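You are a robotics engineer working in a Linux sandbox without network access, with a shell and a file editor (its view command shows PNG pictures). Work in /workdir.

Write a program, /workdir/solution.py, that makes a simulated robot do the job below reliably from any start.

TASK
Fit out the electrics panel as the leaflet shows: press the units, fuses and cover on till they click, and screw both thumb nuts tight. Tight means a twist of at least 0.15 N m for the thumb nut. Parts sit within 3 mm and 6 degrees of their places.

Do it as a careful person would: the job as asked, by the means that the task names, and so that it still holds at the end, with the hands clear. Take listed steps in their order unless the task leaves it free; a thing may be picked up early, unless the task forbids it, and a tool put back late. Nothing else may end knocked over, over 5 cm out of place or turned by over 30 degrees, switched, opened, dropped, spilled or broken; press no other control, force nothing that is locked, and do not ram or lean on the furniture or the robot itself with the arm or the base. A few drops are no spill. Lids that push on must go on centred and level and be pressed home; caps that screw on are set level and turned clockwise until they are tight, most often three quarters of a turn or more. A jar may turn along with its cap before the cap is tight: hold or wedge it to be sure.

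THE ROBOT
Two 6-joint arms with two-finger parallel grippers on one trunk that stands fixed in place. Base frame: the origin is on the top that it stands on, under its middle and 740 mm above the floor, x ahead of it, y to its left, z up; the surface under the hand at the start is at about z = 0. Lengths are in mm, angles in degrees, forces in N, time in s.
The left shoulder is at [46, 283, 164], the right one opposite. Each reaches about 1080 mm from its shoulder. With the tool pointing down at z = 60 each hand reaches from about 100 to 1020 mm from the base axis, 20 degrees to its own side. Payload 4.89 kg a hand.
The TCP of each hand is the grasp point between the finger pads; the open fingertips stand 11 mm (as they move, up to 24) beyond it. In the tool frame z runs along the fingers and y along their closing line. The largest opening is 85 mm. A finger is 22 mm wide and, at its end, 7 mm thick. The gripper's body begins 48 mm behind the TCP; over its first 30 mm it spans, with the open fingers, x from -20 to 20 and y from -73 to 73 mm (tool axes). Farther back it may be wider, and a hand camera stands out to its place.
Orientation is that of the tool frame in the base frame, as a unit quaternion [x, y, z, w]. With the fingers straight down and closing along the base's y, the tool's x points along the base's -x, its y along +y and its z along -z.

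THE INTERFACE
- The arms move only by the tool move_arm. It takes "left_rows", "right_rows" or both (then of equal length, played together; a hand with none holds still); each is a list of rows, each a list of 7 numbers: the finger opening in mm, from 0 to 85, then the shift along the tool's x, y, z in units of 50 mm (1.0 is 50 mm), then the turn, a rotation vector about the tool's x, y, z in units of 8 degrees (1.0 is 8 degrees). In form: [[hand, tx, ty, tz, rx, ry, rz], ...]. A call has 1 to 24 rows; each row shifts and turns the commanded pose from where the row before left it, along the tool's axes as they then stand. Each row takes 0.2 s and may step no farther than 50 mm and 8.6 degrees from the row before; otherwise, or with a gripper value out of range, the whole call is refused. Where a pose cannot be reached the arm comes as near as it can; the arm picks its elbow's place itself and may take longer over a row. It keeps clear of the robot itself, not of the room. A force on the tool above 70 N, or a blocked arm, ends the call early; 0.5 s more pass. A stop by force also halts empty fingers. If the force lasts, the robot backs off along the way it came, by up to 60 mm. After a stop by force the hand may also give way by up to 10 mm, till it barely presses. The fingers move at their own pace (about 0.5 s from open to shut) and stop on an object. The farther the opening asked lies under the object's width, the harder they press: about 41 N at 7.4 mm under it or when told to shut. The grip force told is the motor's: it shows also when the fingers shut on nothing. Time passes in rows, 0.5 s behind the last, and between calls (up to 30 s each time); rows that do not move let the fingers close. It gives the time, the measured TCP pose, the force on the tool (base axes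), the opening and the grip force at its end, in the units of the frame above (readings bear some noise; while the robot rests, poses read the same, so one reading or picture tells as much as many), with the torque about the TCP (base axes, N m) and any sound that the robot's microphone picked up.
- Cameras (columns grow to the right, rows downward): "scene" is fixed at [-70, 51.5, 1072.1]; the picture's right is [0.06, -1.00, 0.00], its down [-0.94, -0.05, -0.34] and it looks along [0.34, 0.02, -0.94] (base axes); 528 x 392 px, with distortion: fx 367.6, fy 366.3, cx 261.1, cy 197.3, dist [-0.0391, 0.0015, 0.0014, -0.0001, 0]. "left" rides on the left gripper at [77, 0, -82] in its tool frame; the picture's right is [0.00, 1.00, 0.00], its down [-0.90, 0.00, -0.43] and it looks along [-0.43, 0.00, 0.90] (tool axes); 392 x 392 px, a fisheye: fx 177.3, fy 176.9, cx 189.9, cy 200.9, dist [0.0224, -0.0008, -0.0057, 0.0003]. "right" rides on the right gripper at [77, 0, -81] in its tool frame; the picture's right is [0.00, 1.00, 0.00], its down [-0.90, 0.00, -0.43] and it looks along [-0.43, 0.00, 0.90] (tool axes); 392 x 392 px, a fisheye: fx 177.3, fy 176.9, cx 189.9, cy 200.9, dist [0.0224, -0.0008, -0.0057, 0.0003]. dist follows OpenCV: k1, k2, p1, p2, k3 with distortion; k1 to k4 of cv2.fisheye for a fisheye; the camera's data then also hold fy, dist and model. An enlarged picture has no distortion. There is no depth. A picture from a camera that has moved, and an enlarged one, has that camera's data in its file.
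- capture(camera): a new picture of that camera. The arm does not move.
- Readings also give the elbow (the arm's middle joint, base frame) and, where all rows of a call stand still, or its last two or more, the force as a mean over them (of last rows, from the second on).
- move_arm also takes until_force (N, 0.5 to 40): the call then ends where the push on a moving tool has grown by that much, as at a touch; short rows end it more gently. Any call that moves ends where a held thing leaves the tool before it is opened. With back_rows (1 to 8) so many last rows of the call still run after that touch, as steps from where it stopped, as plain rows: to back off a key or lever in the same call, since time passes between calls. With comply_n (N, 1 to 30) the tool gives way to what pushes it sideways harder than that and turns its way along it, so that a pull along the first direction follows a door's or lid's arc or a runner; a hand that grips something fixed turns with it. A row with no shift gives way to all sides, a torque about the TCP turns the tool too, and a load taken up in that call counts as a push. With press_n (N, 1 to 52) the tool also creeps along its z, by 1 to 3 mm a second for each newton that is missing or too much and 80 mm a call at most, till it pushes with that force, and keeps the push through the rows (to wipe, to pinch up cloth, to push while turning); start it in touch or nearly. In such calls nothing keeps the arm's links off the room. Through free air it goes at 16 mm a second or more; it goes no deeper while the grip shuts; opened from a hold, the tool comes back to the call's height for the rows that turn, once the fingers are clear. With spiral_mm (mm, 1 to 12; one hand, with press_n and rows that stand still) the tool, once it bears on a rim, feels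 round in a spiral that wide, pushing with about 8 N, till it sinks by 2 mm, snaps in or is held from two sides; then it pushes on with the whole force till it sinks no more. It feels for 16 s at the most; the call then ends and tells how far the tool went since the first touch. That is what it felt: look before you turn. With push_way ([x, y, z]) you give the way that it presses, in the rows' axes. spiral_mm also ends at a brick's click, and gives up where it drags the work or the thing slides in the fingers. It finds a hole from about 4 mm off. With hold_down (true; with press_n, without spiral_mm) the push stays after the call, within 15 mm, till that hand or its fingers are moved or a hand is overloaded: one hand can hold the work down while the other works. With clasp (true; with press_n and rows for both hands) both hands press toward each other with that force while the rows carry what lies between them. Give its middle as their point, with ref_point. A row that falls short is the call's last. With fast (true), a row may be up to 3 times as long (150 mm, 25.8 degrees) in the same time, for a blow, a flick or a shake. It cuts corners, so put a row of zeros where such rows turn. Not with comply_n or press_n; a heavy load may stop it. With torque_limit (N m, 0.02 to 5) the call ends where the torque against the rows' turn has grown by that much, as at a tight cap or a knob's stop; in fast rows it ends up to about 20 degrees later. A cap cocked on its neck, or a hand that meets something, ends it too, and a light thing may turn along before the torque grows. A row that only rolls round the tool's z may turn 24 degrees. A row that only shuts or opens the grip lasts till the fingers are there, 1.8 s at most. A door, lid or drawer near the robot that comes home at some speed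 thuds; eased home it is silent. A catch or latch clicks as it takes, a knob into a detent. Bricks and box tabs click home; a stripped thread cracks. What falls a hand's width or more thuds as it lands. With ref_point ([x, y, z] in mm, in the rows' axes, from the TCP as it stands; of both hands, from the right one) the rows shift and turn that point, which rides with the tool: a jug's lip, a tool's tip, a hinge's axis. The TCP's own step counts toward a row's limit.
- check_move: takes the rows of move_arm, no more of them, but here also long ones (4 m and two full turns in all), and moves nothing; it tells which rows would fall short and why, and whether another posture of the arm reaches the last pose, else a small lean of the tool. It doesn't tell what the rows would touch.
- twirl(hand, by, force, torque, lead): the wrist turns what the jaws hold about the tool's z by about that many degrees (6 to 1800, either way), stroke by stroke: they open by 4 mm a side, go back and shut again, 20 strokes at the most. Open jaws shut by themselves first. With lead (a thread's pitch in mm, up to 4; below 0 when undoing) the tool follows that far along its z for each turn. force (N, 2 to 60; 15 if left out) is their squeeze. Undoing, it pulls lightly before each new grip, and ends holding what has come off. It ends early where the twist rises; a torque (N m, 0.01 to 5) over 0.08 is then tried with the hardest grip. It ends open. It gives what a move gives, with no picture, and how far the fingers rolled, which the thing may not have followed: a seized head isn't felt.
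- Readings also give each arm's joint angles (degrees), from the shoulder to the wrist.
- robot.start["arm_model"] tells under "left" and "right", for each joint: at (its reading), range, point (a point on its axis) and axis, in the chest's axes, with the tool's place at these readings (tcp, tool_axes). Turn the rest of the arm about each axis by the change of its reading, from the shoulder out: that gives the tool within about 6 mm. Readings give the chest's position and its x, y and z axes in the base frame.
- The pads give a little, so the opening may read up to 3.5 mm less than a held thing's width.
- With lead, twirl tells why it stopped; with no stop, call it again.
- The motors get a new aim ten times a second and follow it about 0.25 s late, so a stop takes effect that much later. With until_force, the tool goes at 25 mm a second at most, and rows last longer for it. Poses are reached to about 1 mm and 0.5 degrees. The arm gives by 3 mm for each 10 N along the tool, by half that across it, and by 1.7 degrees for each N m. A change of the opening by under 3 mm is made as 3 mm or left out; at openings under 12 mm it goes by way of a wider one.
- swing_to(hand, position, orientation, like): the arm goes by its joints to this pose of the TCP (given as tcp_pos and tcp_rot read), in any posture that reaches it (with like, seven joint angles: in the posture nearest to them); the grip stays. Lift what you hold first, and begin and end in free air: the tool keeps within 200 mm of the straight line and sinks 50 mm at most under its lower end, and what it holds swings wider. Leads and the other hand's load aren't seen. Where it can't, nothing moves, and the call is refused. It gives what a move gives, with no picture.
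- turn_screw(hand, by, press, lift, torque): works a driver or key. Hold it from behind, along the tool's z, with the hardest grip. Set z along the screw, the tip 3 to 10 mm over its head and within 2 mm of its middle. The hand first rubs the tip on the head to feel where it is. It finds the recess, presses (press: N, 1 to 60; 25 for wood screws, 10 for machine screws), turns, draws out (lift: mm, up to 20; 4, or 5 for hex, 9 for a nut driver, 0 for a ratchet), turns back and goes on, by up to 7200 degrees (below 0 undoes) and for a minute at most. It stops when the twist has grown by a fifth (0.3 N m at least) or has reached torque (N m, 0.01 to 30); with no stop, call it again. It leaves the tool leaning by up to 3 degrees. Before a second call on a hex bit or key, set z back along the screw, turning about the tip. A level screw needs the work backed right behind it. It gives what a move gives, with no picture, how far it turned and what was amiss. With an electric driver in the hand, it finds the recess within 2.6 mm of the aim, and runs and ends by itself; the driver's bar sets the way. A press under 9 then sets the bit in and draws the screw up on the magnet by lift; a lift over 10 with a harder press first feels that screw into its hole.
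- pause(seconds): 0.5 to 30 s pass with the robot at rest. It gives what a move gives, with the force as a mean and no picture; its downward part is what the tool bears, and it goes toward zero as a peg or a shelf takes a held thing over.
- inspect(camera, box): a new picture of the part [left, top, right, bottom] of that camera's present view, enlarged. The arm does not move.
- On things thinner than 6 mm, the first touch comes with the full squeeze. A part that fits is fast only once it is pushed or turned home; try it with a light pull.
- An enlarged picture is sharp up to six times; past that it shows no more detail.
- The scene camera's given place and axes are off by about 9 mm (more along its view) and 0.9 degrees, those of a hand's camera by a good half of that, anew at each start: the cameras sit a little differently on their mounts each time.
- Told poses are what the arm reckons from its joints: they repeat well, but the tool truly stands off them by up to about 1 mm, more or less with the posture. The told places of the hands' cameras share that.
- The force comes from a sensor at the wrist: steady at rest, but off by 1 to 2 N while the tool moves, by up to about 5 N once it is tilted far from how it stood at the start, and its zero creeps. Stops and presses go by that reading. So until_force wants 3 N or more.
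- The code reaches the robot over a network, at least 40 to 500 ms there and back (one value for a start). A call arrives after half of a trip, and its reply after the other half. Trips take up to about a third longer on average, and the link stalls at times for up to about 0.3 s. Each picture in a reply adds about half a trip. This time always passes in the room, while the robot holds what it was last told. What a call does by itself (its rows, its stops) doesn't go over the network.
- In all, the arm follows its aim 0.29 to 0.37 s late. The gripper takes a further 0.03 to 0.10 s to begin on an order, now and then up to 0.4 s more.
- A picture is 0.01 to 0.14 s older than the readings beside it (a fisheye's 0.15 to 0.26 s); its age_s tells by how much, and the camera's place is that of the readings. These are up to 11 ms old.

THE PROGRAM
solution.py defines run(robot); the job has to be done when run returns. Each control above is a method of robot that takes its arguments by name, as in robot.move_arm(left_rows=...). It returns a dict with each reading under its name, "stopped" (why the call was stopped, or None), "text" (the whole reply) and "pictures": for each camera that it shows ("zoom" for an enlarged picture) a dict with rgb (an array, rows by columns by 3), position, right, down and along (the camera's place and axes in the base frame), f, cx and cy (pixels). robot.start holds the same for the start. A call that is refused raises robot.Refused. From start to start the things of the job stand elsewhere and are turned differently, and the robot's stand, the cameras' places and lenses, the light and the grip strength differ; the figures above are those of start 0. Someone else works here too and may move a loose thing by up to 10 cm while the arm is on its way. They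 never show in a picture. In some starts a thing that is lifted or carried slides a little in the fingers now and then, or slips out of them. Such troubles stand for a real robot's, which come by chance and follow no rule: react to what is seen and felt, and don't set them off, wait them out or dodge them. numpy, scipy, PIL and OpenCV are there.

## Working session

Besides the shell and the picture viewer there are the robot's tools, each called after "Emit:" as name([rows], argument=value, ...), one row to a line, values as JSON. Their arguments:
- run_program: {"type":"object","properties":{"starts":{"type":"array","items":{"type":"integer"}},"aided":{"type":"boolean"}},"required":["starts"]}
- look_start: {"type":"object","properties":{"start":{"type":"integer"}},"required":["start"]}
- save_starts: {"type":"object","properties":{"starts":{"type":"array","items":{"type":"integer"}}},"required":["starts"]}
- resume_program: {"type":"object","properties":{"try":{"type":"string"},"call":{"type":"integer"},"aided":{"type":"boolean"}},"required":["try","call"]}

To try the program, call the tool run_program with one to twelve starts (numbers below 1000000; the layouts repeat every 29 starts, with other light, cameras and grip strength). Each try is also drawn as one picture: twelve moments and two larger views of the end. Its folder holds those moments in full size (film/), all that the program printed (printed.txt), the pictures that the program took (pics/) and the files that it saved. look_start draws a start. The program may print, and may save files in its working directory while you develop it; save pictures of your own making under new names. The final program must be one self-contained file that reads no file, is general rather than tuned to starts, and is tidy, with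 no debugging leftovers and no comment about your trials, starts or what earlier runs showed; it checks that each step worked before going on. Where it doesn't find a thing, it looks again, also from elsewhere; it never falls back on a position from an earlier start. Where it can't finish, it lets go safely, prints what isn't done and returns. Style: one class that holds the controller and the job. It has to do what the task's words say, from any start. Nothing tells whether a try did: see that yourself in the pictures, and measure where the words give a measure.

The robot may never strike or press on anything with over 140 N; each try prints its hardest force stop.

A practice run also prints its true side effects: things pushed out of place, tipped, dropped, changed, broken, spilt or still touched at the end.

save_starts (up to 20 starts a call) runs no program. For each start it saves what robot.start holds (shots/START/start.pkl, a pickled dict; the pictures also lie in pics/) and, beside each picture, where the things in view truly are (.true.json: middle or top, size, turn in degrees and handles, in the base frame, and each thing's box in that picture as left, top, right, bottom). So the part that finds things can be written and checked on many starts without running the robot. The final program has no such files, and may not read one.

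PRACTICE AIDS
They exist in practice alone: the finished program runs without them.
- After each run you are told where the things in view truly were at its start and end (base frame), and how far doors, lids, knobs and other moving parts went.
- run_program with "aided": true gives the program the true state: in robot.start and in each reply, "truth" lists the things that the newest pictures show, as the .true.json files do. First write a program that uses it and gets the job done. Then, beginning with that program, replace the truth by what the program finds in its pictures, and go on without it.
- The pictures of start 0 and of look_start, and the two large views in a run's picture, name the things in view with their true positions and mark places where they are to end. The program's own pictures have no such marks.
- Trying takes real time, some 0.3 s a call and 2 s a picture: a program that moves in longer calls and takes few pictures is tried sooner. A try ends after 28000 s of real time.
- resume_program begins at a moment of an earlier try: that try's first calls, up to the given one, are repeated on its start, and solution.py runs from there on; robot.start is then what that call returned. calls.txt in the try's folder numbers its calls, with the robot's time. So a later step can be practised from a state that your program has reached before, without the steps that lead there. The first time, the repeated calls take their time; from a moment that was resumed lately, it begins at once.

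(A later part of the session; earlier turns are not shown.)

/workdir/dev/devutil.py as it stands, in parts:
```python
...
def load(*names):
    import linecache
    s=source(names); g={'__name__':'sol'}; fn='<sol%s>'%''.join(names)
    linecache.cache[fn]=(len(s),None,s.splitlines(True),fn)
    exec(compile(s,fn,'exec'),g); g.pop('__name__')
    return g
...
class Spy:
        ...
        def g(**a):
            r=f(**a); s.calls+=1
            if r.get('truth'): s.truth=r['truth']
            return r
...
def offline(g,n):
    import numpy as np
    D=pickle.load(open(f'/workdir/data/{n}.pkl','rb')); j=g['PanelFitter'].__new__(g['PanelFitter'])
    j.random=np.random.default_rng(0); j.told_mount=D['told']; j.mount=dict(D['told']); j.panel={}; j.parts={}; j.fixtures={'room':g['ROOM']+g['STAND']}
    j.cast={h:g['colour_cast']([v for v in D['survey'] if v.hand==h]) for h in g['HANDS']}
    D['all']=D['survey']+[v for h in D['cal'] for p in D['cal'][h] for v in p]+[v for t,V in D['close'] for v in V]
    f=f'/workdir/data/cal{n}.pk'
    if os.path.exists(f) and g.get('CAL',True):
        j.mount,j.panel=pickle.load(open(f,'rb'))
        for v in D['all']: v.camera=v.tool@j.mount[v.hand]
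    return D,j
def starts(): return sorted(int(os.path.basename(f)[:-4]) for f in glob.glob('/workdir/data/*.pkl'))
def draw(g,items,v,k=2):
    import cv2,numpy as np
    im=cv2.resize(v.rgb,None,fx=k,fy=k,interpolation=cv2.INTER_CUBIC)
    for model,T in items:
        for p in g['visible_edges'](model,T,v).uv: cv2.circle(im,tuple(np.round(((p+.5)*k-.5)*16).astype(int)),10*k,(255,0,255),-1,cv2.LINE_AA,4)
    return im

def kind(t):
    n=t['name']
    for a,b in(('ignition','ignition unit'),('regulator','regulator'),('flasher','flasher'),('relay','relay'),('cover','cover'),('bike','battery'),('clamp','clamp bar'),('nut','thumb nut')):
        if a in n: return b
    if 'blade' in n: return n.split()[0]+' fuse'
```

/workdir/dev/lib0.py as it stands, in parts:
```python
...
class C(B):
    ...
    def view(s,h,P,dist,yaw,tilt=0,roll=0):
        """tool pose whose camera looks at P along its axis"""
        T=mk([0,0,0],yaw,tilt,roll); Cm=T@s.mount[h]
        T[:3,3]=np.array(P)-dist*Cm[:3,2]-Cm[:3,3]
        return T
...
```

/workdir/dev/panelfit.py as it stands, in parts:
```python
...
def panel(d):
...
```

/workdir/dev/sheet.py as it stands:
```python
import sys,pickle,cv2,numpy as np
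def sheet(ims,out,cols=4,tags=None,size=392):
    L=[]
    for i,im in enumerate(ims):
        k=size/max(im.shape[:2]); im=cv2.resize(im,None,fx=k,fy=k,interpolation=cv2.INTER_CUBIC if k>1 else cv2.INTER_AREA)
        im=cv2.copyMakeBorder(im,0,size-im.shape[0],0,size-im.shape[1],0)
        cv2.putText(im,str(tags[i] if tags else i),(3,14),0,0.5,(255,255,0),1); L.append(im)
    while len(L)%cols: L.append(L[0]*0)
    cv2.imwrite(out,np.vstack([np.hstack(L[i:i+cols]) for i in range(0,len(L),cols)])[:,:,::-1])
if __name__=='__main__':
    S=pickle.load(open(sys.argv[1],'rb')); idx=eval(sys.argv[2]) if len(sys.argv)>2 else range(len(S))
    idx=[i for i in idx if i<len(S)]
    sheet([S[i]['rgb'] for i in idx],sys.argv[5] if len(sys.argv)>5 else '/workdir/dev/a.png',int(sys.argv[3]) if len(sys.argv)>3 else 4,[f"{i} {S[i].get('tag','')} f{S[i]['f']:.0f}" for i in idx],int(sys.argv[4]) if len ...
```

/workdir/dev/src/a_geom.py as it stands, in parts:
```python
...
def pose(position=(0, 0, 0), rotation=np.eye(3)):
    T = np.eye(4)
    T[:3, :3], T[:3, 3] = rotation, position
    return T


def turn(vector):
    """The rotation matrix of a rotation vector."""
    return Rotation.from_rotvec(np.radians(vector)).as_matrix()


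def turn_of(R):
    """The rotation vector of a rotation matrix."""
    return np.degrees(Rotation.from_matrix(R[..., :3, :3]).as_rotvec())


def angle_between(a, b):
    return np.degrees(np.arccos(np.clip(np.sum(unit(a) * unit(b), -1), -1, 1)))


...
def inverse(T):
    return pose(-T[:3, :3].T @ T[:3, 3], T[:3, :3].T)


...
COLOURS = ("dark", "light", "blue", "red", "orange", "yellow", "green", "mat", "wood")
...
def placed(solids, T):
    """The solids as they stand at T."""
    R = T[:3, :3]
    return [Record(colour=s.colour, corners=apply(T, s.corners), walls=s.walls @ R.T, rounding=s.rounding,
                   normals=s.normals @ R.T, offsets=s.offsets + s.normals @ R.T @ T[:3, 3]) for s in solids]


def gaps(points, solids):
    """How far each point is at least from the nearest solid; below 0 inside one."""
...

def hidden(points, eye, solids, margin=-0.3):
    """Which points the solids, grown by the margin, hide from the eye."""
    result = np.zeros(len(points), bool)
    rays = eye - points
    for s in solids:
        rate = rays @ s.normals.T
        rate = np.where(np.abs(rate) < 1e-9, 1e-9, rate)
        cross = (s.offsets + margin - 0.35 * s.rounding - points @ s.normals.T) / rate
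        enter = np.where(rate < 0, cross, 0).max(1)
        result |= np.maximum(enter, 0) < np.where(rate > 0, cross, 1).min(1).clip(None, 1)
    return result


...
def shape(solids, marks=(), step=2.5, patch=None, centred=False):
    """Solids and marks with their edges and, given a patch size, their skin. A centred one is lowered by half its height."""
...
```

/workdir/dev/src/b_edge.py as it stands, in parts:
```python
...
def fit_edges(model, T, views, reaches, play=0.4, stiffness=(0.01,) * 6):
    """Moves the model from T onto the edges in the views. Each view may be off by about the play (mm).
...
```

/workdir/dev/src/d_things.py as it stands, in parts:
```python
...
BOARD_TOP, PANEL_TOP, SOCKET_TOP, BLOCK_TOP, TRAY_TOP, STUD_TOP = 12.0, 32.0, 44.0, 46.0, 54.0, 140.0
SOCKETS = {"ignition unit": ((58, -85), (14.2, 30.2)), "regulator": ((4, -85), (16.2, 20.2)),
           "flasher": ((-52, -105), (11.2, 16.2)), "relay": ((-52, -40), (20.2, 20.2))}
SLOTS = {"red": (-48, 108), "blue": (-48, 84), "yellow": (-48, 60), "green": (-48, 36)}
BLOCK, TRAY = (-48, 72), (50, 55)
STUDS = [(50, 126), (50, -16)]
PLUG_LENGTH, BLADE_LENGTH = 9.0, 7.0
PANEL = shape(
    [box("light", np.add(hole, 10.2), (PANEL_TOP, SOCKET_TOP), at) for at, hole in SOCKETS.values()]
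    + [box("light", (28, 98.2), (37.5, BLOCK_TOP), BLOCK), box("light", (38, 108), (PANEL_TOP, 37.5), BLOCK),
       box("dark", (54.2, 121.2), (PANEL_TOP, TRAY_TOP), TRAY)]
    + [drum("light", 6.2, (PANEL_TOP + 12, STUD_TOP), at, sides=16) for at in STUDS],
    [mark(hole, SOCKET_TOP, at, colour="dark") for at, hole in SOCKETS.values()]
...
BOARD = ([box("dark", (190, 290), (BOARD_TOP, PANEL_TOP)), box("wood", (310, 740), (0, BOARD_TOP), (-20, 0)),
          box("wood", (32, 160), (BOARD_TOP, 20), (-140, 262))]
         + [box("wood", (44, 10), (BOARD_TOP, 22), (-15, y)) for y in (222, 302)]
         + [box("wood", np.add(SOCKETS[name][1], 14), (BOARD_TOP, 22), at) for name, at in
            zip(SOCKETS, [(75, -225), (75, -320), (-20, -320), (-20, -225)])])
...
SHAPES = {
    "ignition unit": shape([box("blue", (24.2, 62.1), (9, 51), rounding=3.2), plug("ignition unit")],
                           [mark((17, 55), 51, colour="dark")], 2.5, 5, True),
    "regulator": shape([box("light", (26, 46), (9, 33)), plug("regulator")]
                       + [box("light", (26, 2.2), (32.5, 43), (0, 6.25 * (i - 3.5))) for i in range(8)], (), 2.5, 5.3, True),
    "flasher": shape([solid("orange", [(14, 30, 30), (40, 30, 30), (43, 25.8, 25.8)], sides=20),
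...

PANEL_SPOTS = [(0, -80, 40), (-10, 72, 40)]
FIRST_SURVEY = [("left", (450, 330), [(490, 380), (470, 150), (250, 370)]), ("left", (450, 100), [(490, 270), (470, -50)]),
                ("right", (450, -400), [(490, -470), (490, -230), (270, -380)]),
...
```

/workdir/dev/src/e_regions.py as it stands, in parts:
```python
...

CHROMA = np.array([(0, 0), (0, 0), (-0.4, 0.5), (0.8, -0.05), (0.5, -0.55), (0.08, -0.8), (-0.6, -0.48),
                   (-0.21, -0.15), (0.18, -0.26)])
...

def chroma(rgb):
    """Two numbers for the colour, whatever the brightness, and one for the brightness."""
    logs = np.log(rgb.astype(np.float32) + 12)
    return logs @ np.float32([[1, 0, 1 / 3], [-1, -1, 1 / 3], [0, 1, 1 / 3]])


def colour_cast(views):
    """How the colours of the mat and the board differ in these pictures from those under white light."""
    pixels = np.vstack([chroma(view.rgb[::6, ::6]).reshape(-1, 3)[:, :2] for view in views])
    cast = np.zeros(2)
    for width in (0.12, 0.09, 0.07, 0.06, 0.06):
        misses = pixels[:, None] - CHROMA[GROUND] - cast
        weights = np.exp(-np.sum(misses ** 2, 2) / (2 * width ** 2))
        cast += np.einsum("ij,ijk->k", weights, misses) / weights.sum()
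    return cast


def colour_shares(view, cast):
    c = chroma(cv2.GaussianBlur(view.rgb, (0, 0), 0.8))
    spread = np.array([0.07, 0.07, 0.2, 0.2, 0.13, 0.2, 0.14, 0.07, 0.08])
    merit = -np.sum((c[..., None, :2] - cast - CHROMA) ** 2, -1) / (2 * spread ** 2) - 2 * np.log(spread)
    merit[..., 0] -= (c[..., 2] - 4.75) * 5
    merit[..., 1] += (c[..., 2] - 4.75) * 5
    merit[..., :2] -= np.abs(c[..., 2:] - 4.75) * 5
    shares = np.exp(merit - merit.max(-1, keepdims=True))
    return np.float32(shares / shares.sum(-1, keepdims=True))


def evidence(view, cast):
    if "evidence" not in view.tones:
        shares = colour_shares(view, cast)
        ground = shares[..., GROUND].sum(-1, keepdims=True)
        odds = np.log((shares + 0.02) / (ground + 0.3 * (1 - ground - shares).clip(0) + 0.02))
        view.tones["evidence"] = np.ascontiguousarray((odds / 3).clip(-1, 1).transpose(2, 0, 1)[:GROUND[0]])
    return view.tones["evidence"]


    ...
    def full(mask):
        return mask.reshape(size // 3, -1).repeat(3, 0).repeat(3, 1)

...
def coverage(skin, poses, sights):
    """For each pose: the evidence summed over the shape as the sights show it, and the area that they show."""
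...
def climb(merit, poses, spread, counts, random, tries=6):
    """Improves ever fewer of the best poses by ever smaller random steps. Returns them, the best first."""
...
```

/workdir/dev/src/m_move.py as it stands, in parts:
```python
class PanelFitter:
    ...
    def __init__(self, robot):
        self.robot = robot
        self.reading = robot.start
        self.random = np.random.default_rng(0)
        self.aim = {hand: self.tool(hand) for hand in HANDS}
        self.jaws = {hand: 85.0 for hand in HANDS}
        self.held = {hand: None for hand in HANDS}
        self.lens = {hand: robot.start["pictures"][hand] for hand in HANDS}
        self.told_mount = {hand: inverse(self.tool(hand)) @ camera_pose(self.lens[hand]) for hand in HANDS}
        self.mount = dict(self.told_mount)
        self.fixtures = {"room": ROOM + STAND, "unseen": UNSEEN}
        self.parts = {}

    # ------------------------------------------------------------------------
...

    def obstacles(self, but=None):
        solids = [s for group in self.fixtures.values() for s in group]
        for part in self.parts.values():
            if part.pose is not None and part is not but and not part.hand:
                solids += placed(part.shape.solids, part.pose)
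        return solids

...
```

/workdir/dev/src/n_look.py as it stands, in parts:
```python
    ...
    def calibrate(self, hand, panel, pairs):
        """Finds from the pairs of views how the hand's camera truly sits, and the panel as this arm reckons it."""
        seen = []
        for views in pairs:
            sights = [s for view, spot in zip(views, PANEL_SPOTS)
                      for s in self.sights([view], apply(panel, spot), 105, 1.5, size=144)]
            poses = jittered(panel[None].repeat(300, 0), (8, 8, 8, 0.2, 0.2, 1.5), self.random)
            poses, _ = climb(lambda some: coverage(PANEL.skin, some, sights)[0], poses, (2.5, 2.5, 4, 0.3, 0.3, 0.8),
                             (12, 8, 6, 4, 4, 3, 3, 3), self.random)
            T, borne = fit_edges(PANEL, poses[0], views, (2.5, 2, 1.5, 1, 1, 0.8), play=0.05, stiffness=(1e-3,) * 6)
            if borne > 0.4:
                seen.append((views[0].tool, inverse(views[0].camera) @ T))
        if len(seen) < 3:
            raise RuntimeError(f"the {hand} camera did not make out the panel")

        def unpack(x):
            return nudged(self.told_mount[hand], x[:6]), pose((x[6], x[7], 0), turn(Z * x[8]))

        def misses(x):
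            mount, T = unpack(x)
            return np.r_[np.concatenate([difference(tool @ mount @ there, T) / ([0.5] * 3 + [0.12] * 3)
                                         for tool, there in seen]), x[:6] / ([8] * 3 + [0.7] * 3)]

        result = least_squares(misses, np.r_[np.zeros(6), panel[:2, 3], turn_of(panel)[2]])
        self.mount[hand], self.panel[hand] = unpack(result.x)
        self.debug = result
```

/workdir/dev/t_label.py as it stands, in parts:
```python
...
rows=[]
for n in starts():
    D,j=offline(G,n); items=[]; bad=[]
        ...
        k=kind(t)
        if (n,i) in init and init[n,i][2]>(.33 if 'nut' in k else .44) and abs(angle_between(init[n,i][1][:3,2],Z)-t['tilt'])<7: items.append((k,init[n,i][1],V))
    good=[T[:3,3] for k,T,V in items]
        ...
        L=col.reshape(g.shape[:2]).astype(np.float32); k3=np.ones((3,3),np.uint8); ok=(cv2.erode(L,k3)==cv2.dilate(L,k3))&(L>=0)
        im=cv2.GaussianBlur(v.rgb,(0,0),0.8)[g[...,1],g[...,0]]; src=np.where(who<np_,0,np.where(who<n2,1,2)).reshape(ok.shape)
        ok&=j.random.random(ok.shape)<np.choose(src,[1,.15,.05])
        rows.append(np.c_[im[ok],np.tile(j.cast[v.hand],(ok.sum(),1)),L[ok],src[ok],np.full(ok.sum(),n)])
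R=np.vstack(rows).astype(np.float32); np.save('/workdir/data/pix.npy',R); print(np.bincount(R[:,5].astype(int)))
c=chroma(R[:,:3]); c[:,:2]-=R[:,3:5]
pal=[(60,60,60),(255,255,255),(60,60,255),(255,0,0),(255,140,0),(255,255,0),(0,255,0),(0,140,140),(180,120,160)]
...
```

View /workdir/dev/a.png

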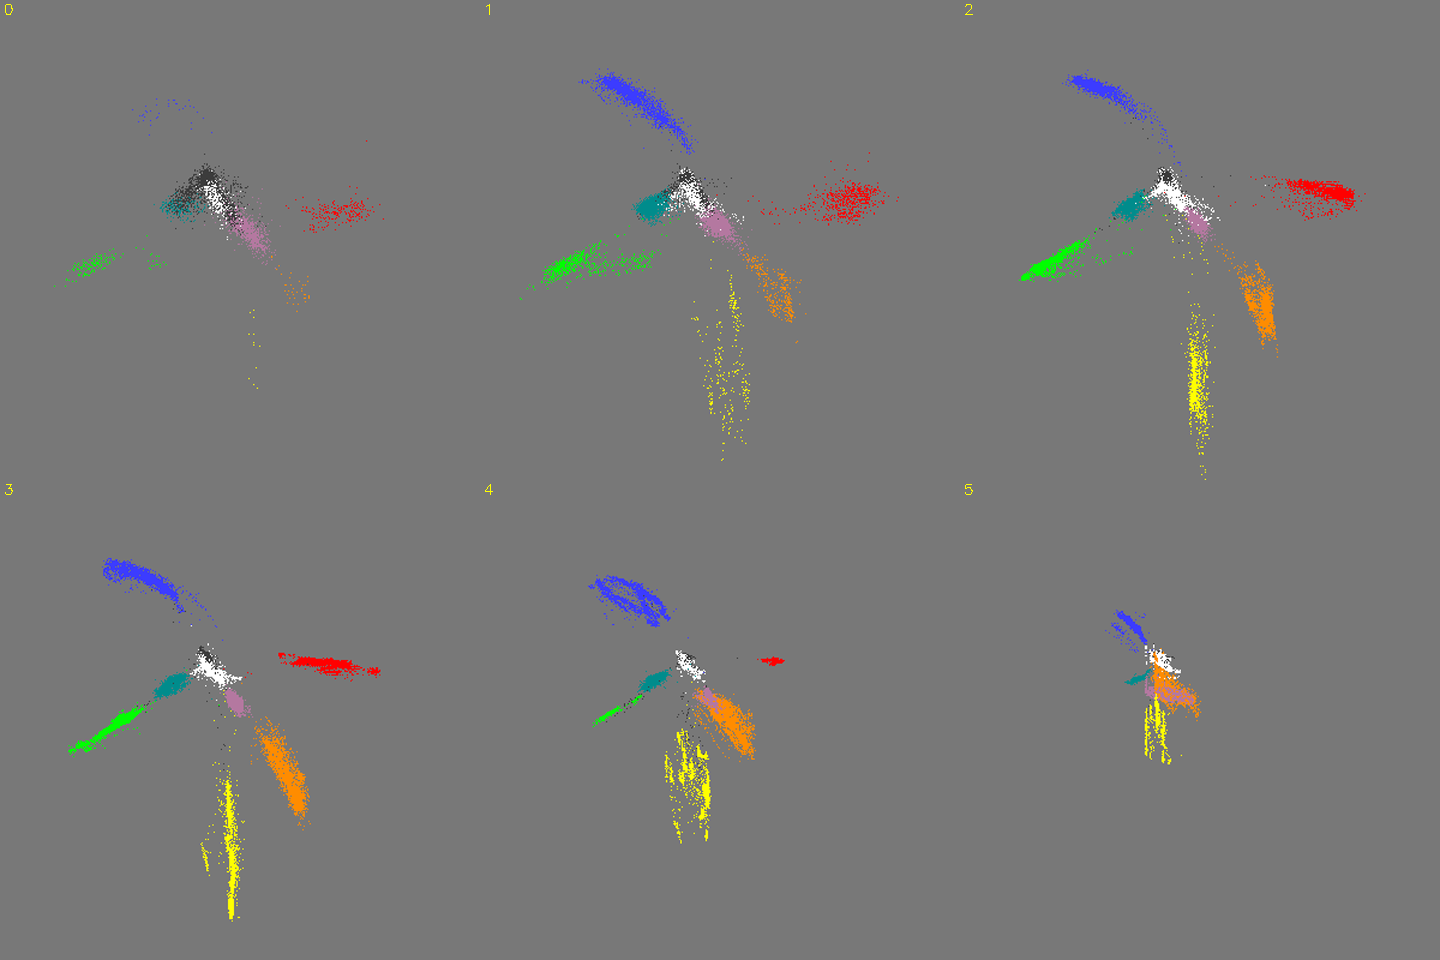

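```bash
cd /workdir/dev; cat > t_train.py <<'E'
from devutil import *
from scipy.optimize import minimize
G=load('a','e'); globals().update(G); np.set_printoptions(suppress=True,precision=2,linewidth=200)
R=np.load('/workdir/data/pix.npy'); rs=np.random.default_rng(0)
y=R[:,5].astype(int); idx=np.concatenate([rs.choice(np.flatnonzero((y==k)&((R[:,6]==0)|(rs.random(len(y))<.25)|(k>6))),m) for k,m in enumerate([22000,16000,6000,5000,8000,5000,5000,22000,26000])])
R=R[idx]; y=y[idx]
def feats(R,aug):
    rgb=R[:,:3]
    if aug: rgb=(rgb*np.exp(rs.normal(0,.1,(len(R),1)))).clip(0,255)
    c=chroma(rgb).astype(float); c[:,:2]-=R[:,3:5]+aug*rs.normal(0,.02,(len(R),2))
    u,v,b=c[:,0],c[:,1],c[:,2]-4.7; s=np.hypot(u,v)
    return np.c_[np.ones(len(u)),u,v,b,s,u*u,u*v,v*v,u*b,v*b,s*b,b*b]
def train(F,y,lam=2e-6):
    Y1=np.eye(9)[y]*.99+.01/9
    def f(w):
        W=w.reshape(-1,9); a=F@W; a-=a.max(1,keepdims=True); p=np.exp(a); z=p.sum(1,keepdims=True); p/=z
        return -(Y1*(a-np.log(z))).sum()/len(y)+lam*w@w,(F.T@(p-Y1)).ravel()/len(y)+2*lam*w
    return minimize(f,np.zeros(F.shape[1]*9),jac=True,method='L-BFGS-B',options=dict(maxiter=400)).x.reshape(-1,9)
te=np.isin(R[:,7],(1,4,7,14)); W=train(feats(R[~te],1),y[~te]); p=(feats(R[te],0)@W).argmax(1)
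print(np.array([np.bincount(p[y[te]==k],minlength=9)/(y[te]==k).sum() for k in range(9)]))
W=train(feats(R,1),y); W-=W.mean(1,keepdims=True)
print('\n'.join('    "%s": (%s),'%(c,', '.join('%.1f'%x for x in w)) for c,w in zip(COLOURS,W.T)))
E
time python t_train.py
```

```text
[[0.96 0.02 0.   0.   0.   0.   0.   0.01 0.01]
 [0.22 0.74 0.   0.   0.   0.   0.   0.01 0.03]
 [0.   0.   0.99 0.   0.   0.   0.   0.   0.  ]
 [0.   0.   0.   1.   0.   0.   0.   0.   0.  ]
 [0.   0.05 0.   0.   0.91 0.   0.   0.   0.04]
 [0.   0.   0.   0.   0.   0.98 0.   0.   0.02]
 [0.   0.   0.   0.   0.   0.   0.94 0.06 0.  ]
 [0.01 0.   0.   0.   0.   0.   0.   0.99 0.  ]
 [0.   0.   0.   0.   0.02 0.   0.   0.   0.98]]
    "dark": (7.7, 8.0, 17.3, -4.8, -22.5, 14.4, 1.9, 19.8, 5.8, 10.1, -2.9, -2.6),
    "light": (6.1, 7.4, -3.7, 1.0, -19.8, 6.2, 3.8, -10.9, 4.8, 12.7, 1.0, -0.5),
    "blue": (-0.0, 0.0, 15.1, -1.6, 7.6, -0.8, 5.8, 9.7, -4.8, -2.0, 5.5, -0.4),
    "red": (-1.6, 4.6, 9.1, -0.4, 7.4, 5.6, 4.9, 5.8, 2.1, 0.7, 2.1, 0.3),
    "orange": (-4.3, -0.3, -3.8, 5.7, 3.5, 7.3, -20.9, 1.2, 6.2, -5.4, -3.2, 3.9),
    "yellow": (-4.9, -3.9, -10.0, 1.5, 5.9, -4.6, 2.9, 4.6, -5.8, -9.9, -2.1, 2.1),
    "green": (-4.3, -6.7, -1.7, -2.0, 11.2, 6.3, 7.8, 2.5, -5.0, -1.5, 6.8, -0.0),
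    "mat": (2.4, -21.6, -5.7, -1.5, -1.1, -12.0, -17.0, -8.5, -5.2, -4.0, -2.7, -2.3),
    "wood": (-1.0, 12.4, -16.5, 2.0, 7.9, -22.4, 10.8, -24.3, 2.1, -0.7, -4.5, -0.5),
real	0m13.238s
user	0m13.062s
sys	0m0.160s
```

```bash
cd /workdir/dev; python - <<'E'
s=open('src/e_regions.py').read()
a=s.index("CHROMA = "); b=s.index("def chroma")
s=s[:a]+'''COLOUR_WEIGHTS = np.float32([  # for each of the COLOURS, the weights of the terms in colour_shares
    (7.7, 8.0, 17.3, -4.8, -22.5, 14.4, 1.9, 19.8, 5.8, 10.1, -2.9, -2.6),
    (6.1, 7.4, -3.7, 1.0, -19.8, 6.2, 3.8, -10.9, 4.8, 12.7, 1.0, -0.5),
    (0.0, 0.0, 15.1, -1.6, 7.6, -0.8, 5.8, 9.7, -4.8, -2.0, 5.5, -0.4),
    (-1.6, 4.6, 9.1, -0.4, 7.4, 5.6, 4.9, 5.8, 2.1, 0.7, 2.1, 0.3),
    (-4.3, -0.3, -3.8, 5.7, 3.5, 7.3, -20.9, 1.2, 6.2, -5.4, -3.2, 3.9),
    (-4.9, -3.9, -10.0, 1.5, 5.9, -4.6, 2.9, 4.6, -5.8, -9.9, -2.1, 2.1),
    (-4.3, -6.7, -1.7, -2.0, 11.2, 6.3, 7.8, 2.5, -5.0, -1.5, 6.8, 0.0),
    (2.4, -21.6, -5.7, -1.5, -1.1, -12.0, -17.0, -8.5, -5.2, -4.0, -2.7, -2.3),
    (-1.0, 12.4, -16.5, 2.0, 7.9, -22.4, 10.8, -24.3, 2.1, -0.7, -4.5, -0.5)])
GROUND = [COLOURS.index("mat"), COLOURS.index("wood")]
GROUND_CHROMA = np.array([(-0.21, -0.15), (0.18, -0.26)])


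'''+s[b:]
s=s.replace("CHROMA[GROUND]","GROUND_CHROMA")
a=s.index("def colour_shares"); b=s.index("def evidence")
s=s[:a]+'''def colour_shares(view, cast):
    """For each pixel, how likely each of the COLOURS is."""
    u, v, b = np.moveaxis(chroma(cv2.GaussianBlur(view.rgb, (0, 0), 0.8)) - np.float32([*cast, 4.7]), -1, 0)
    s = np.hypot(u, v)
    merit = np.dstack([np.ones_like(u), u, v, b, s, u * u, u * v, v * v, u * b, v * b, s * b, b * b]) @ COLOUR_WEIGHTS.T
    shares = np.exp(merit - merit.max(-1, keepdims=True))
    return shares / shares.sum(-1, keepdims=True)


'''+s[b:]
open('src/e_regions.py','w').write(s)
E
cat > t_fix.py <<'E'
from devutil import *
from sheet import sheet
G=load(); globals().update(G); np.set_printoptions(suppress=True,precision=1,linewidth=200)
ims=[]
for n in (1,4,12):
    D,j=offline(G,n)
    for h,idx in(('right',(5,6)),('left',(0,3))):
        v=D['survey'][idx[1]] if h=='right' else D['survey'][idx[0]]
        ims.append(draw(G,[(shape(BOARD,(),5),j.panel[h])],v))
sheet(ims[:6],'a.png',3,size=530)
E
python t_fix.py
```

```text
(no output)
```

View /workdir/dev/a.png

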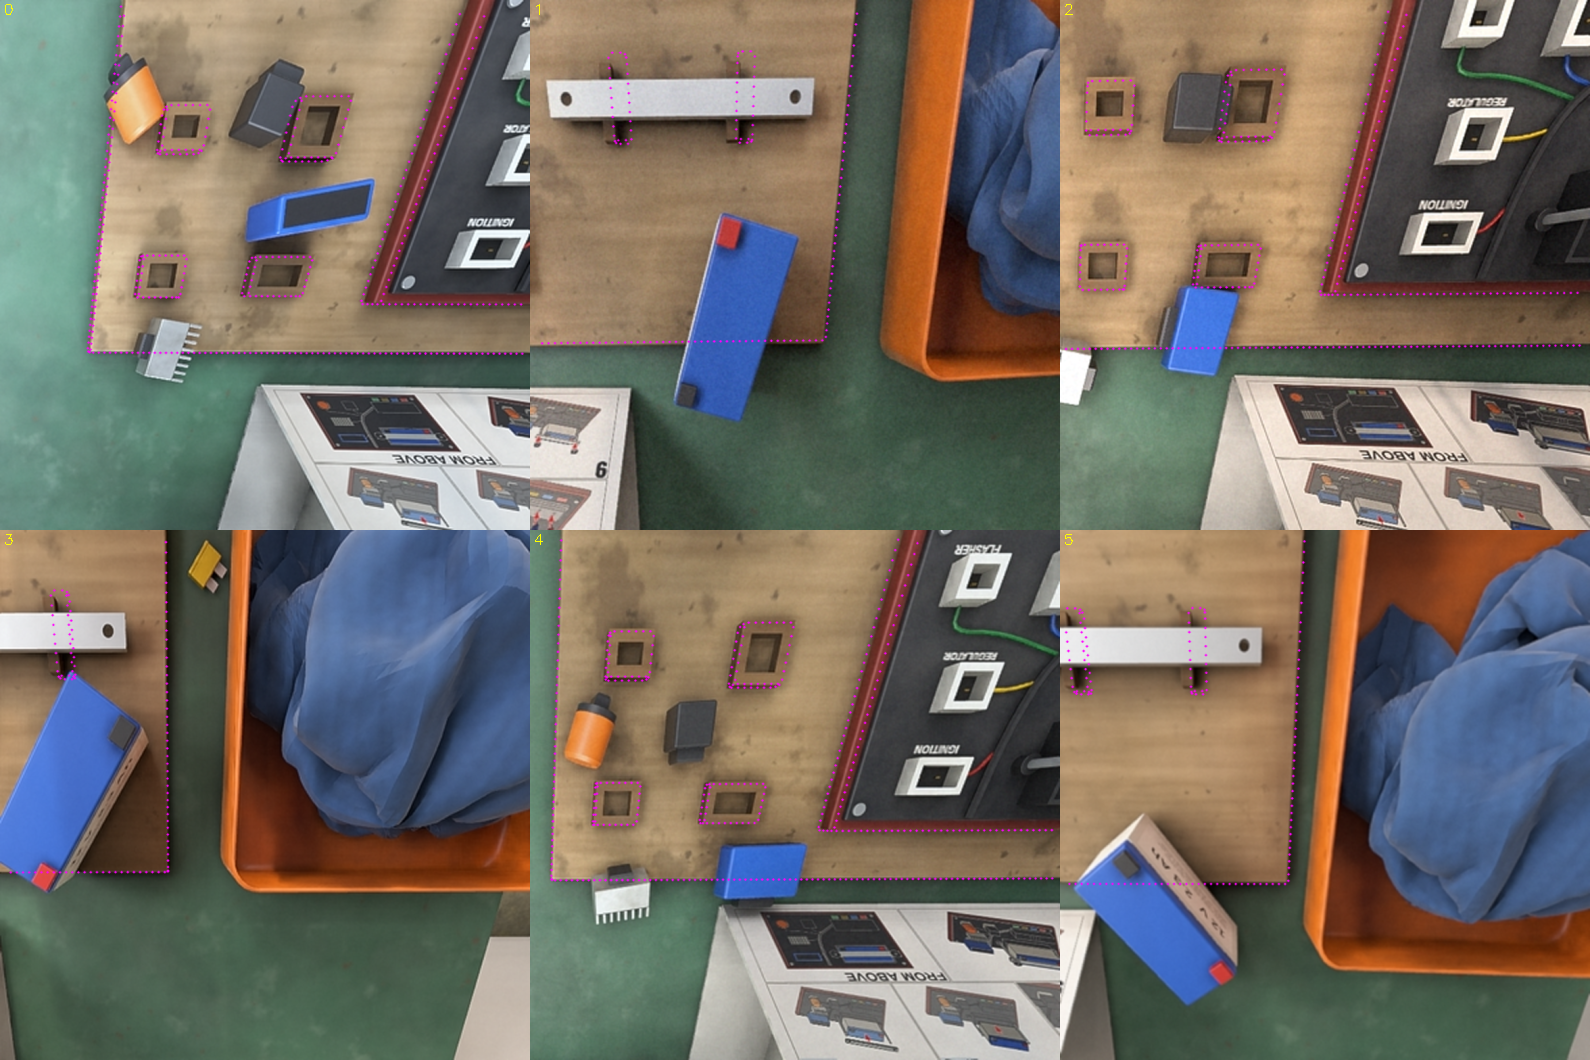

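```bash
cd /workdir/dev; python - <<'E'
s=open('src/d_things.py').read()
s=s.replace('(44, 10), (BOARD_TOP, 22), (-15, y)) for y in (222, 302)','(40, 8), (BOARD_TOP, 22), (-15, y)) for y in (222, 302)')
open('src/d_things.py','w').write(s)
s=open('src/n_look.py').read()
s=s.replace("        self.debug = result\n","")
s+='''
    def settled(self, model, poses, ground):
        """The poses raised or lowered till the shape rests on the ground."""
        points = model.hull[::len(model.hull) // 60 + 1] @ poses[:, :3, :3].transpose(0, 2, 1) + poses[:, None, :3, 3]
        result = poses.copy()
        result[:, 2, 3] -= (points[..., 2] - heights(points, ground)).min(1)
        return result

    def guesses(self, model, point, spread, count):
        """Ways in which a part may lie near the point: mostly on one of its faces, else leaning."""
        faces = np.array([turn(v) for v in ((0, 0, 0), (0, 0, 0), (180, 0, 0), (90, 0, 0), (-90, 0, 0), (0, 90, 0), (0, -90, 0))])
        leans = self.random.normal(0, 25, (count, 3)) * (self.random.random((count, 1)) < 0.6)
        poses = np.tile(pose(point), (count, 1, 1))
        poses[:, :3, :3] = (turn(Z * self.random.uniform(0, 360, (count, 1))) @ turn(leans)
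                            @ faces[self.random.integers(len(faces), size=count)])
        poses[:, :2, 3] += self.random.normal(0, spread / 2, (count, 2))
        return poses

    def search(self, part, views, point, spread, fine):
        """The pose near the point that best explains the views, and how well it does (0 to 1)."""
        model, radius = part.shape, part.radius
        solids = self.obstacles(but=part, near=(point, 250))
        ground = [s for s in solids if gaps(point, [s]) < radius + spread + 10 and s.corners[..., 2].max() < point[2] + radius]
        screens = [s for s in solids if COLOURS.index(s.colour) not in GROUND]
        sights = self.sights(views, point, 1.25 * radius + spread + 5, radius / 14, screens)
        if not sights:
            return None, 0.0
        scale = len(sights) * np.prod(model.size) ** (2 / 3)

        def merit(poses):
            hovering = poses[:, 2, 3] - self.settled(model, poses, ground)[:, 2, 3]
            return coverage(model.skin, poses, sights)[0] / scale - 0.2 * np.log1p((hovering / (4 + radius / 8)) ** 2)

        poses = self.settled(model, self.guesses(model, point, spread, 700), ground)
        step = radius / 10 + spread / 5
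        poses, merits = climb(merit, poses, (step, step, step, 14, 14, 14), (70, 50, 40, 30, 24, 20, 16, 16), self.random)
        if not fine:
            gain, area = coverage(model.skin, poses[:1], sights)
            return poses[0], gain[0] / (area[0] + 0.1 * scale)
        views = [Record(**{**vars(view), "screens": view.screens + screens}) for view in views]
        reaches = np.array([3, 2.2, 1.6, 1.2, 1, 0.8]) * np.clip(radius / 25, 0.6, 1.4)
        fits = [fit_edges(model, T, views, reaches) for T in distinct(part, poses)[:5]]
        scores = np.array([borne for _, borne in fits]) + 0.5 * merit(np.array([T for T, _ in fits]))
        return fits[scores.argmax()]
'''
open('src/n_look.py','w').write(s)
s=open('src/a_geom.py').read()
s=s.replace('''def hidden(''','''def heights(points, solids):
    """How high the level tops of the solids are under the points; the table's is 0."""
    result = np.zeros(points.shape[:-1])
    for s in solids:
        top = s.corners[..., 2].max() + s.rounding
        if top > 0 and s.normals[:, 2].max() > 0.99:
            upright = np.abs(s.normals[:, 2]) < 0.5
            over = (points[..., :2] @ s.normals[upright, :2].T < s.offsets[upright] - 0.7).all(-1)
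            result = np.maximum(result, over * top)
    return result


def hidden(''')
open('src/a_geom.py','w').write(s)
s=open('src/m_move.py').read()
s=s.replace('''    def obstacles(self, but=None):
''','''    def obstacles(self, but=None, near=None):
        """The solids of all that is known, or of what is near (a point, a distance)."""
''').replace('''                solids += placed(part.shape.solids, part.pose)
        return solids''','''                solids += placed(part.shape.solids, part.pose)
        return [s for s in solids if near is None or gaps(near[0], [s]) < near[1]]''')
s=s.replace("        self.parts = {}\n","        self.cast, self.panel = {}, {}\n        self.parts = new_parts()\n").replace("for part in self.parts.values():","for part in self.parts:")
open('src/m_move.py','w').write(s)
s=open('src/d_things.py').read()
s=s.replace("\nPANEL_SPOTS =",'''

def new_parts():
    """The parts in the leaflet's order. Each has the spot of the panel that its underside goes to, in how many
    turned positions it fits there, and the pairs of faces that it can be held by."""
    def part(name, spot, height, turns, *holds):
        model = SHAPES[name]
        middles = np.linspace(-1, 1, int(model.size.max() / np.sort(model.size)[1] + 0.8) + 2)[1:-1]
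        long = np.eye(3)[model.size.argmax()] * model.size.max() / 2
        balls = middles[:, None] * long * 1.3
        radius = np.linalg.norm(model.hull[:, None] - balls, axis=2).min(1).max()
        return Record(name=name, shape=model, radius=np.linalg.norm(model.hull, axis=1).max(), holds=holds,
                      balls=np.c_[balls, np.full(len(balls), radius)], pose=None, hand=None, in_hand=None, fitted=False,
                      seat=pose((*spot, height + model.size[2] / 2)), turns=[pose(rotation=turn(Z * a)) for a in range(0, 360, 360 // turns)])

    def hold(bearing, width, breadth, low, high):
        return Record(axis=turn(Z * bearing) @ X, width=width, breadth=breadth, low=low, high=high)

    plugged, spots = SOCKET_TOP - PLUG_LENGTH, {name: spot for name, (spot, _) in SOCKETS.items()}
    return [part("ignition unit", spots["ignition unit"], plugged, 2, hold(0, 24, 56, 12, 49), hold(90, 62, 18, 12, 49)),
            part("regulator", spots["regulator"], plugged, 2, hold(0, 26, 46, 9, 43), hold(90, 46, 26, 9, 43)),
            part("flasher", spots["flasher"], plugged, 2, *[hold(a, 30, 0, 9, 40) for a in range(0, 180, 15)]),
            part("relay", spots["relay"], plugged, 4, hold(0, 28, 24, 11, 35), hold(90, 28, 24, 11, 35)),
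            *[part(colour + " fuse", spot, BLOCK_TOP - BLADE_LENGTH, 2, hold(90, 6, 19, 7, 19.3), hold(0, 19, 4.7, 7, 19.3))
              for colour, spot in SLOTS.items()],
            part("cover", BLOCK, 37.5, 2, hold(0, 35, 105, 0, 25.5)),
            part("battery", TRAY, PANEL_TOP, 1, hold(0, 46, 113, 0, 85)),
            part("clamp bar", TRAY, PANEL_TOP + 85, 2, hold(0, 18, 164, 0, 8)),
            *[part("thumb nut", spot, PANEL_TOP + 93, 24, *[hold(a, 23, 0, 4, 14) for a in range(0, 180, 15)]) for spot in STUDS]]


def distinct(part, poses):
    """Leaves out the poses that are much like an earlier one."""
    kept, turns = [], np.array(part.turns)
    for T in poses:
        if all(np.linalg.norm(turn_of(inverse(other) @ T @ turns), axis=1).min() > 14 for other in kept):
            kept.append(T)
    return kept


PANEL_SPOTS =''')
open('src/d_things.py','w').write(s)
s=open('devutil.py').read()
s=s.replace("j.parts={};","j.parts=g['new_parts']();")
open('devutil.py','w').write(s)
E
cat > t_search.py <<'E'
from devutil import *
from sheet import sheet
G=load(); globals().update(G); np.set_printoptions(suppress=True,precision=1,linewidth=200)
ims=[];tags=[];B={};tt=[]
for n in map(int,sys.argv[2:]):
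    D,j=offline(G,n); P=j.panel['right']; j.fixtures['panel']=placed(PANEL.solids+BOARD,P)
    for i,(t,V) in enumerate(D['close']):
        if len(V)<3: continue
        p=[p for p in j.parts if p.name==kind(t)][0]; c=np.array(t['centre']); t0=time.time()
        T,b=j.search(p,V,c+j.random.normal(0,2,3),4,True); tt.append(time.time()-t0)
        e=np.linalg.norm(T[:3,3]-c); a=angle_between(T[:3,2],Z)-t['tilt']
        if e>3 or abs(a)>6: print(n,p.name,round(b,2),round(e,1),round(a),t['tilt']); ims.append(draw(G,[(p.shape,T)],V[0])); tags.append(f'{n} {b:.2f}')
        else: B.setdefault(p.name,[]).append(b)
print({k:(round(min(v),2),round(np.median(v),2)) for k,v in B.items()},np.mean(tt))
if ims: sheet(ims[:5],sys.argv[1],5,tags,310)
E
cat > two.sh <<'E'
rm -f a.png b.png
python $1 a.png 0 1 2 3 4 5 6 > o1.txt 2>&1 & python $1 b.png 7 9 10 12 14 16 21 > o2.txt 2>&1; wait; cat o1.txt o2.txt | sed 's/np.float64//g'
python -c "
import cv2,numpy as np
L=[x for x in map(cv2.imread,('a.png','b.png')) if x is not None]
L and cv2.imwrite('a.png',np.vstack(L))" 2>/dev/null
E
bash two.sh t_search.py
```

```text
0 clamp bar 0.86 1.0 179 0
1 clamp bar 0.87 1.5 179 0
1 relay 0.36 1.2 12 90
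2 clamp bar 0.84 0.5 179 0
3 thumb nut 0.24 3.7 61 90
3 clamp bar 0.88 0.7 180 0
3 regulator 0.18 4.1 -60 97
4 clamp bar 0.83 0.8 180 0
5 clamp bar 0.55 3.5 113 0
5 regulator 0.22 2.3 -50 58
{'battery': ((0.7), (0.73)), 'thumb nut': ((0.54), (0.63)), 'green fuse': ((0.66), (0.72)), 'blue fuse': ((0.7), (0.75)), 'red fuse': ((0.71), (0.75)), 'yellow fuse': ((0.73), (0.75)), 'relay': ((0.52), (0.69)), 'cover': ((0.73), (0.8)), 'ignition unit': ((0.66), (0.81)), 'regulator': ((0.71), (0.8)), 'flasher': ((0.72), (0.8)), 'clamp bar': ((0.9), (0.9))} 0.6097205077900606
9 cover 0.47 4.9 100 0
9 relay 0.26 3.0 -72 90
9 regulator 0.22 4.8 17 76
10 clamp bar 0.93 0.9 180 0
10 thumb nut 0.25 3.0 125 0
10 thumb nut 0.23 4.0 118 0
10 relay 0.28 5.5 71 90
12 clamp bar 0.8 1.1 178 0
14 clamp bar 0.52 5.0 94 0
16 regulator 0.2 1.2 -48 56
21 clamp bar 0.85 1.3 176 0
21 thumb nut 0.23 3.6 130 0
{'battery': ((0.58), (0.72)), 'clamp bar': ((0.78), (0.85)), 'blue fuse': ((0.71), (0.72)), 'yellow fuse': ((0.73), (0.75)), 'thumb nut': ((0.49), (0.65)), 'red fuse': ((0.72), (0.76)), 'green fuse': ((0.65), (0.71)), 'cover': ((0.7), (0.8)), 'relay': ((0.62), (0.74)), 'ignition unit': ((0.72), (0.76)), 'flasher': ((0.71), (0.79)), 'regulator': ((0.44), (0.75))} 0.6017061930436355
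```

```bash
cd /workdir/dev; cat > t_ev.py <<'E'
from devutil import *
from sheet import sheet
G=load(); globals().update(G); ims=[]
for spec in sys.argv[1:]:
    n,name,*k=spec.split(':'); D,j=offline(G,int(n))
    t,V=[(t,V) for t,V in D['close'] if name in t['name']][int(k[0]) if k else 0]
    for v in V[:2]:
        e=evidence(v,j.cast[v.hand]); ims+= [v.rgb,(np.dstack([e[0],e[1],e[1]])*127+128).astype(np.uint8)]
sheet(ims,'a.png',8,size=195)
E
python t_ev.py 1:relay 3:nut 3:regul 5:regul 9:cover 9:relay 9:regul 10:nut 10:relay 16:regul
```

```text
(no output)
```

View /workdir/dev/a.png

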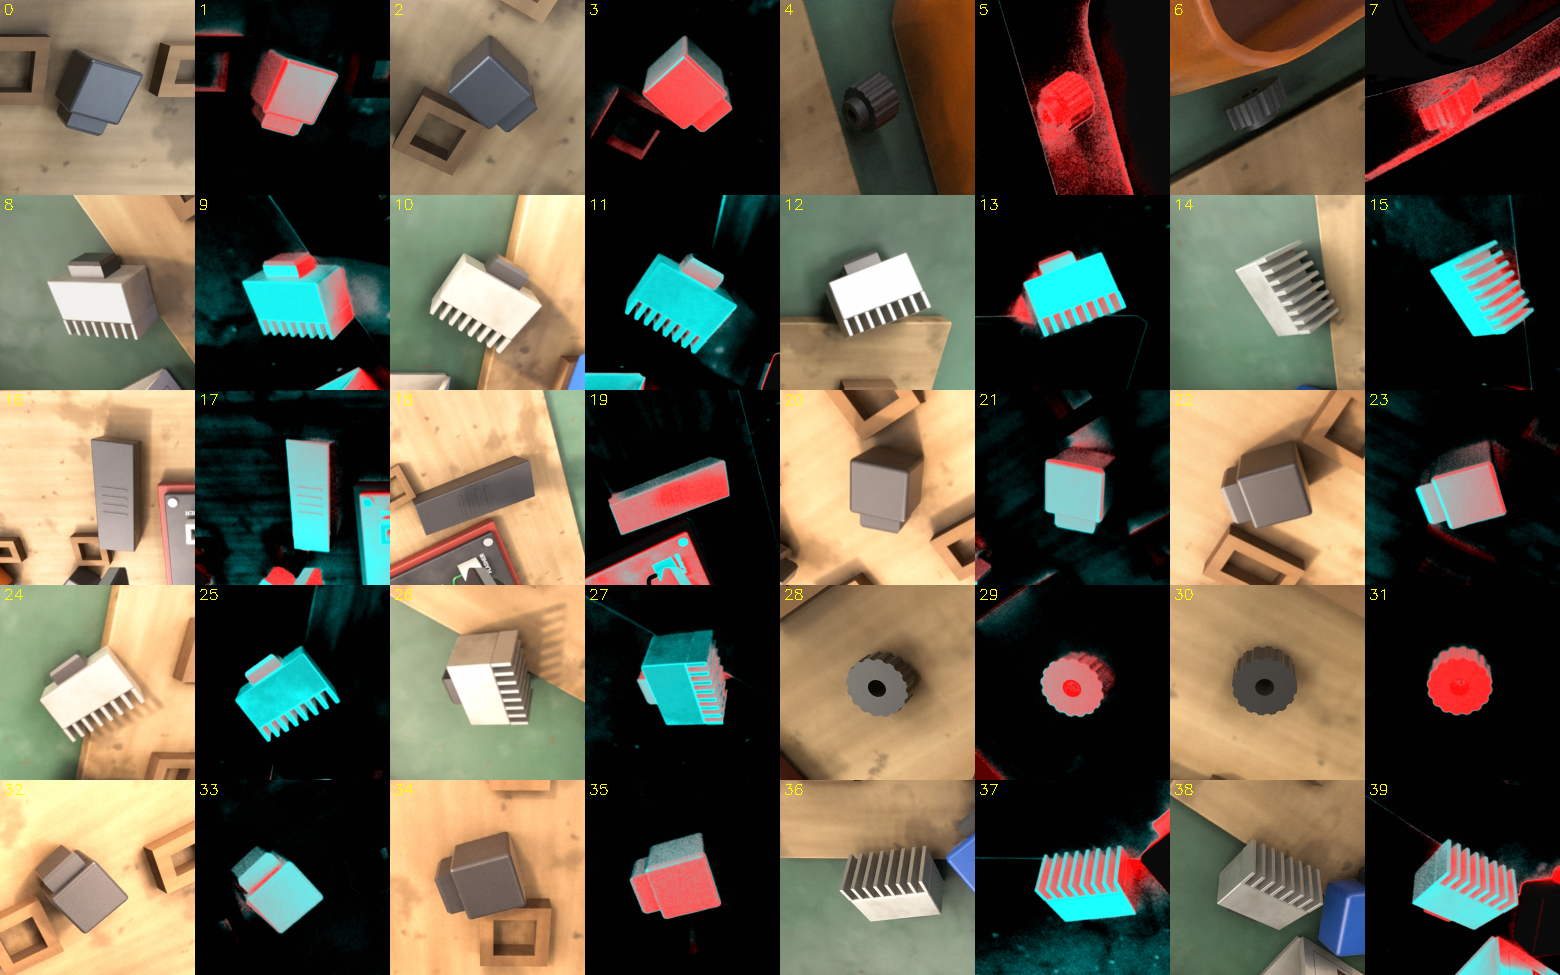

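```bash
cd /workdir/dev; python - <<'E'
s=open('src/e_regions.py').read()
a=s.index("def colour_shares"); b=s.index("def evidence")
s=s[:a]+'''def colour_terms(view, cast):
    """For each pixel: terms made of its colour, its brightness and that of the ground round it."""
    c = chroma(cv2.GaussianBlur(view.rgb, (0, 0), 0.8)) - np.float32([*cast, 4.7])
    few = c[::8, ::8]
    ground = np.exp(-np.sum((few[..., None, :2] - GROUND_CHROMA) ** 2, -1) / (2 * 0.06 ** 2))
    sums = np.dstack([(ground * (few[..., 2:] - [-0.15, 0.15])).sum(-1), ground.sum(-1)])
    sums = cv2.GaussianBlur(sums, (0, 0), 8) + 0.2 * sums.mean((0, 1)) + [0, 1e-3]
    lit = cv2.resize(np.float32(sums[..., 0] / sums[..., 1]), c.shape[1::-1])
    u, v, b = np.moveaxis(c, -1, 0)
    s, d = np.hypot(u, v), b - lit
    return np.dstack([np.ones_like(u), u, v, b, s, d, u * u, u * v, v * v, u * b, v * b, s * b, b * b, u * d, v * d, d * d])


'''+s[b:]
s=s.replace('''        shares = colour_shares(view, cast)
''','''        merit = colour_terms(view, cast) @ COLOUR_WEIGHTS.T
        shares = np.exp(merit - merit.max(-1, keepdims=True))
        shares /= shares.sum(-1, keepdims=True)
''').replace("in colour_shares","in colour_terms")
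open('src/e_regions.py','w').write(s)
s=open('t_label.py').read()
s=s.replace("im=cv2.GaussianBlur(v.rgb,(0,0),0.8)[g[...,1],g[...,0]];","im=colour_terms(v,j.cast[v.hand])[g[...,1],g[...,0]][...,[1,2,3,5]];").replace("im[ok],np.tile(j.cast[v.hand],(ok.sum(),1)),","im[ok],np.zeros(ok.sum()),")
s=s.replace("ok&=j.random.random(ok.shape)<np.choose(src,[1,.15,.05])","near=cv2.dilate(np.uint8(src==0),np.ones((9,9),np.uint8))>0; ok&=j.random.random(ok.shape)<np.maximum(np.choose(src,[1,.15,.04]),near*.2)")
s=s[:s.index("c=chroma(R")]
s=s.replace("for n in starts():","for n in starts()[int(sys.argv[1])::2]:").replace("'/workdir/data/pix.npy'","f'/workdir/data/pix{sys.argv[1]}.npy'").replace("(.33 if 'nut' in k else .44)","(.33 if 'nut' in k or 'relay' in k else .42)")
open('t_label.py','w').write(s)
s=open('t_train.py').read()
s=s.replace("R=np.load('/workdir/data/pix.npy')","R=np.vstack([np.load(f'/workdir/data/pix{i}.npy') for i in(0,1)])")
a=s.index("    rgb=R"); b=s.index("def train")
s=s[:a]+'''    u,v,b,d=(R[:,:4]+aug*rs.normal(0,1,(len(R),4))*[.02,.02,.1,.05]).T; s=np.hypot(u,v)
    return np.c_[np.ones(len(u)),u,v,b,s,d,u*u,u*v,v*v,u*b,v*b,s*b,b*b,u*d,v*d,d*d]
'''+s[b:]
s=s[:s.index("print('\\n'.join")]+'''txt=',\\n'.join('    (%s)'%(', '.join('%.1f'%x for x in w)) for w in W.T).replace('-0.0,','0.0,')
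s=open('src/e_regions.py').read(); a=s.index('\\n',s.index('COLOUR_WEIGHTS = '))+1; b=s.index('])\\nGROUND =')
open('src/e_regions.py','w').write(s[:a]+txt+s[b:]); print(txt)
'''
open('t_train.py','w').write(s)
E
(python t_label.py 0 & python t_label.py 1; wait) 2>&1 | grep -v -i -e warn -e shares; python t_train.py;python t_ev.py 1:relay 3:nut 3:regul 5:regul 9:cover 9:relay 9:regul 10:nut 10:relay 21:nut:1
```

```text
[81132 35686 27622  5070  6262  4605  6023 32424 48583]
[74366 37727 37596  6580  8927  6550  5630 32270 53722]
[[0.96 0.01 0.   0.   0.   0.   0.   0.01 0.02]
 [0.12 0.82 0.   0.   0.01 0.   0.   0.   0.04]
 [0.   0.   1.   0.   0.   0.   0.   0.   0.  ]
 [0.   0.   0.   1.   0.   0.   0.   0.   0.  ]
 [0.   0.08 0.   0.   0.85 0.   0.   0.   0.07]
 [0.   0.   0.   0.   0.   0.99 0.   0.   0.01]
 [0.   0.   0.   0.   0.   0.   0.95 0.05 0.  ]
 [0.01 0.   0.   0.   0.   0.   0.   0.99 0.  ]
 [0.01 0.   0.   0.   0.   0.   0.   0.   0.99]]
    (6.9, 7.8, 14.5, -1.8, -20.8, -3.3, 12.5, 0.1, 18.9, 1.2, 3.7, -0.8, -1.0, 3.9, 5.1, -1.2),
    (4.8, 6.4, -2.6, -0.9, -15.5, 2.9, 6.2, 8.0, -9.6, -0.1, 7.4, 1.9, -0.9, 1.1, 3.8, 2.2),
    (-0.6, 0.0, 13.2, -0.7, 7.1, -0.4, -1.1, 5.4, 10.3, -3.0, 1.6, 3.3, -0.2, -1.0, -5.9, 0.5),
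    (-1.6, 4.4, 7.9, -0.1, 6.5, -1.1, 5.4, 6.0, 5.0, 2.5, 1.3, 2.1, -0.4, -1.4, -2.1, 0.7),
    (-2.9, -1.5, -3.4, 5.8, 1.9, -1.4, 7.7, -20.5, 0.5, 5.4, -4.5, -3.4, 1.5, 0.6, -1.2, 1.5),
    (-4.5, -5.1, -7.5, -1.1, 6.6, 3.5, -6.1, -1.2, 3.4, -4.3, -9.1, 0.7, 1.9, -4.1, 2.4, 0.9),
    (-3.8, -6.7, -2.3, -2.4, 8.9, 2.4, 6.3, 6.6, 1.5, -4.2, -1.6, 5.4, -0.2, 0.6, 3.1, 1.6),
    (2.5, -18.9, -4.9, -1.0, -2.4, -1.9, -7.6, -15.9, -8.5, -3.5, -1.8, -1.0, -0.7, 4.8, 1.7, -4.1),
    (-0.8, 13.7, -14.8, 2.2, 7.7, -0.7, -23.3, 11.3, -21.5, 5.9, 3.1, -8.2, 0.0, -4.6, -6.9, -2.1)
```

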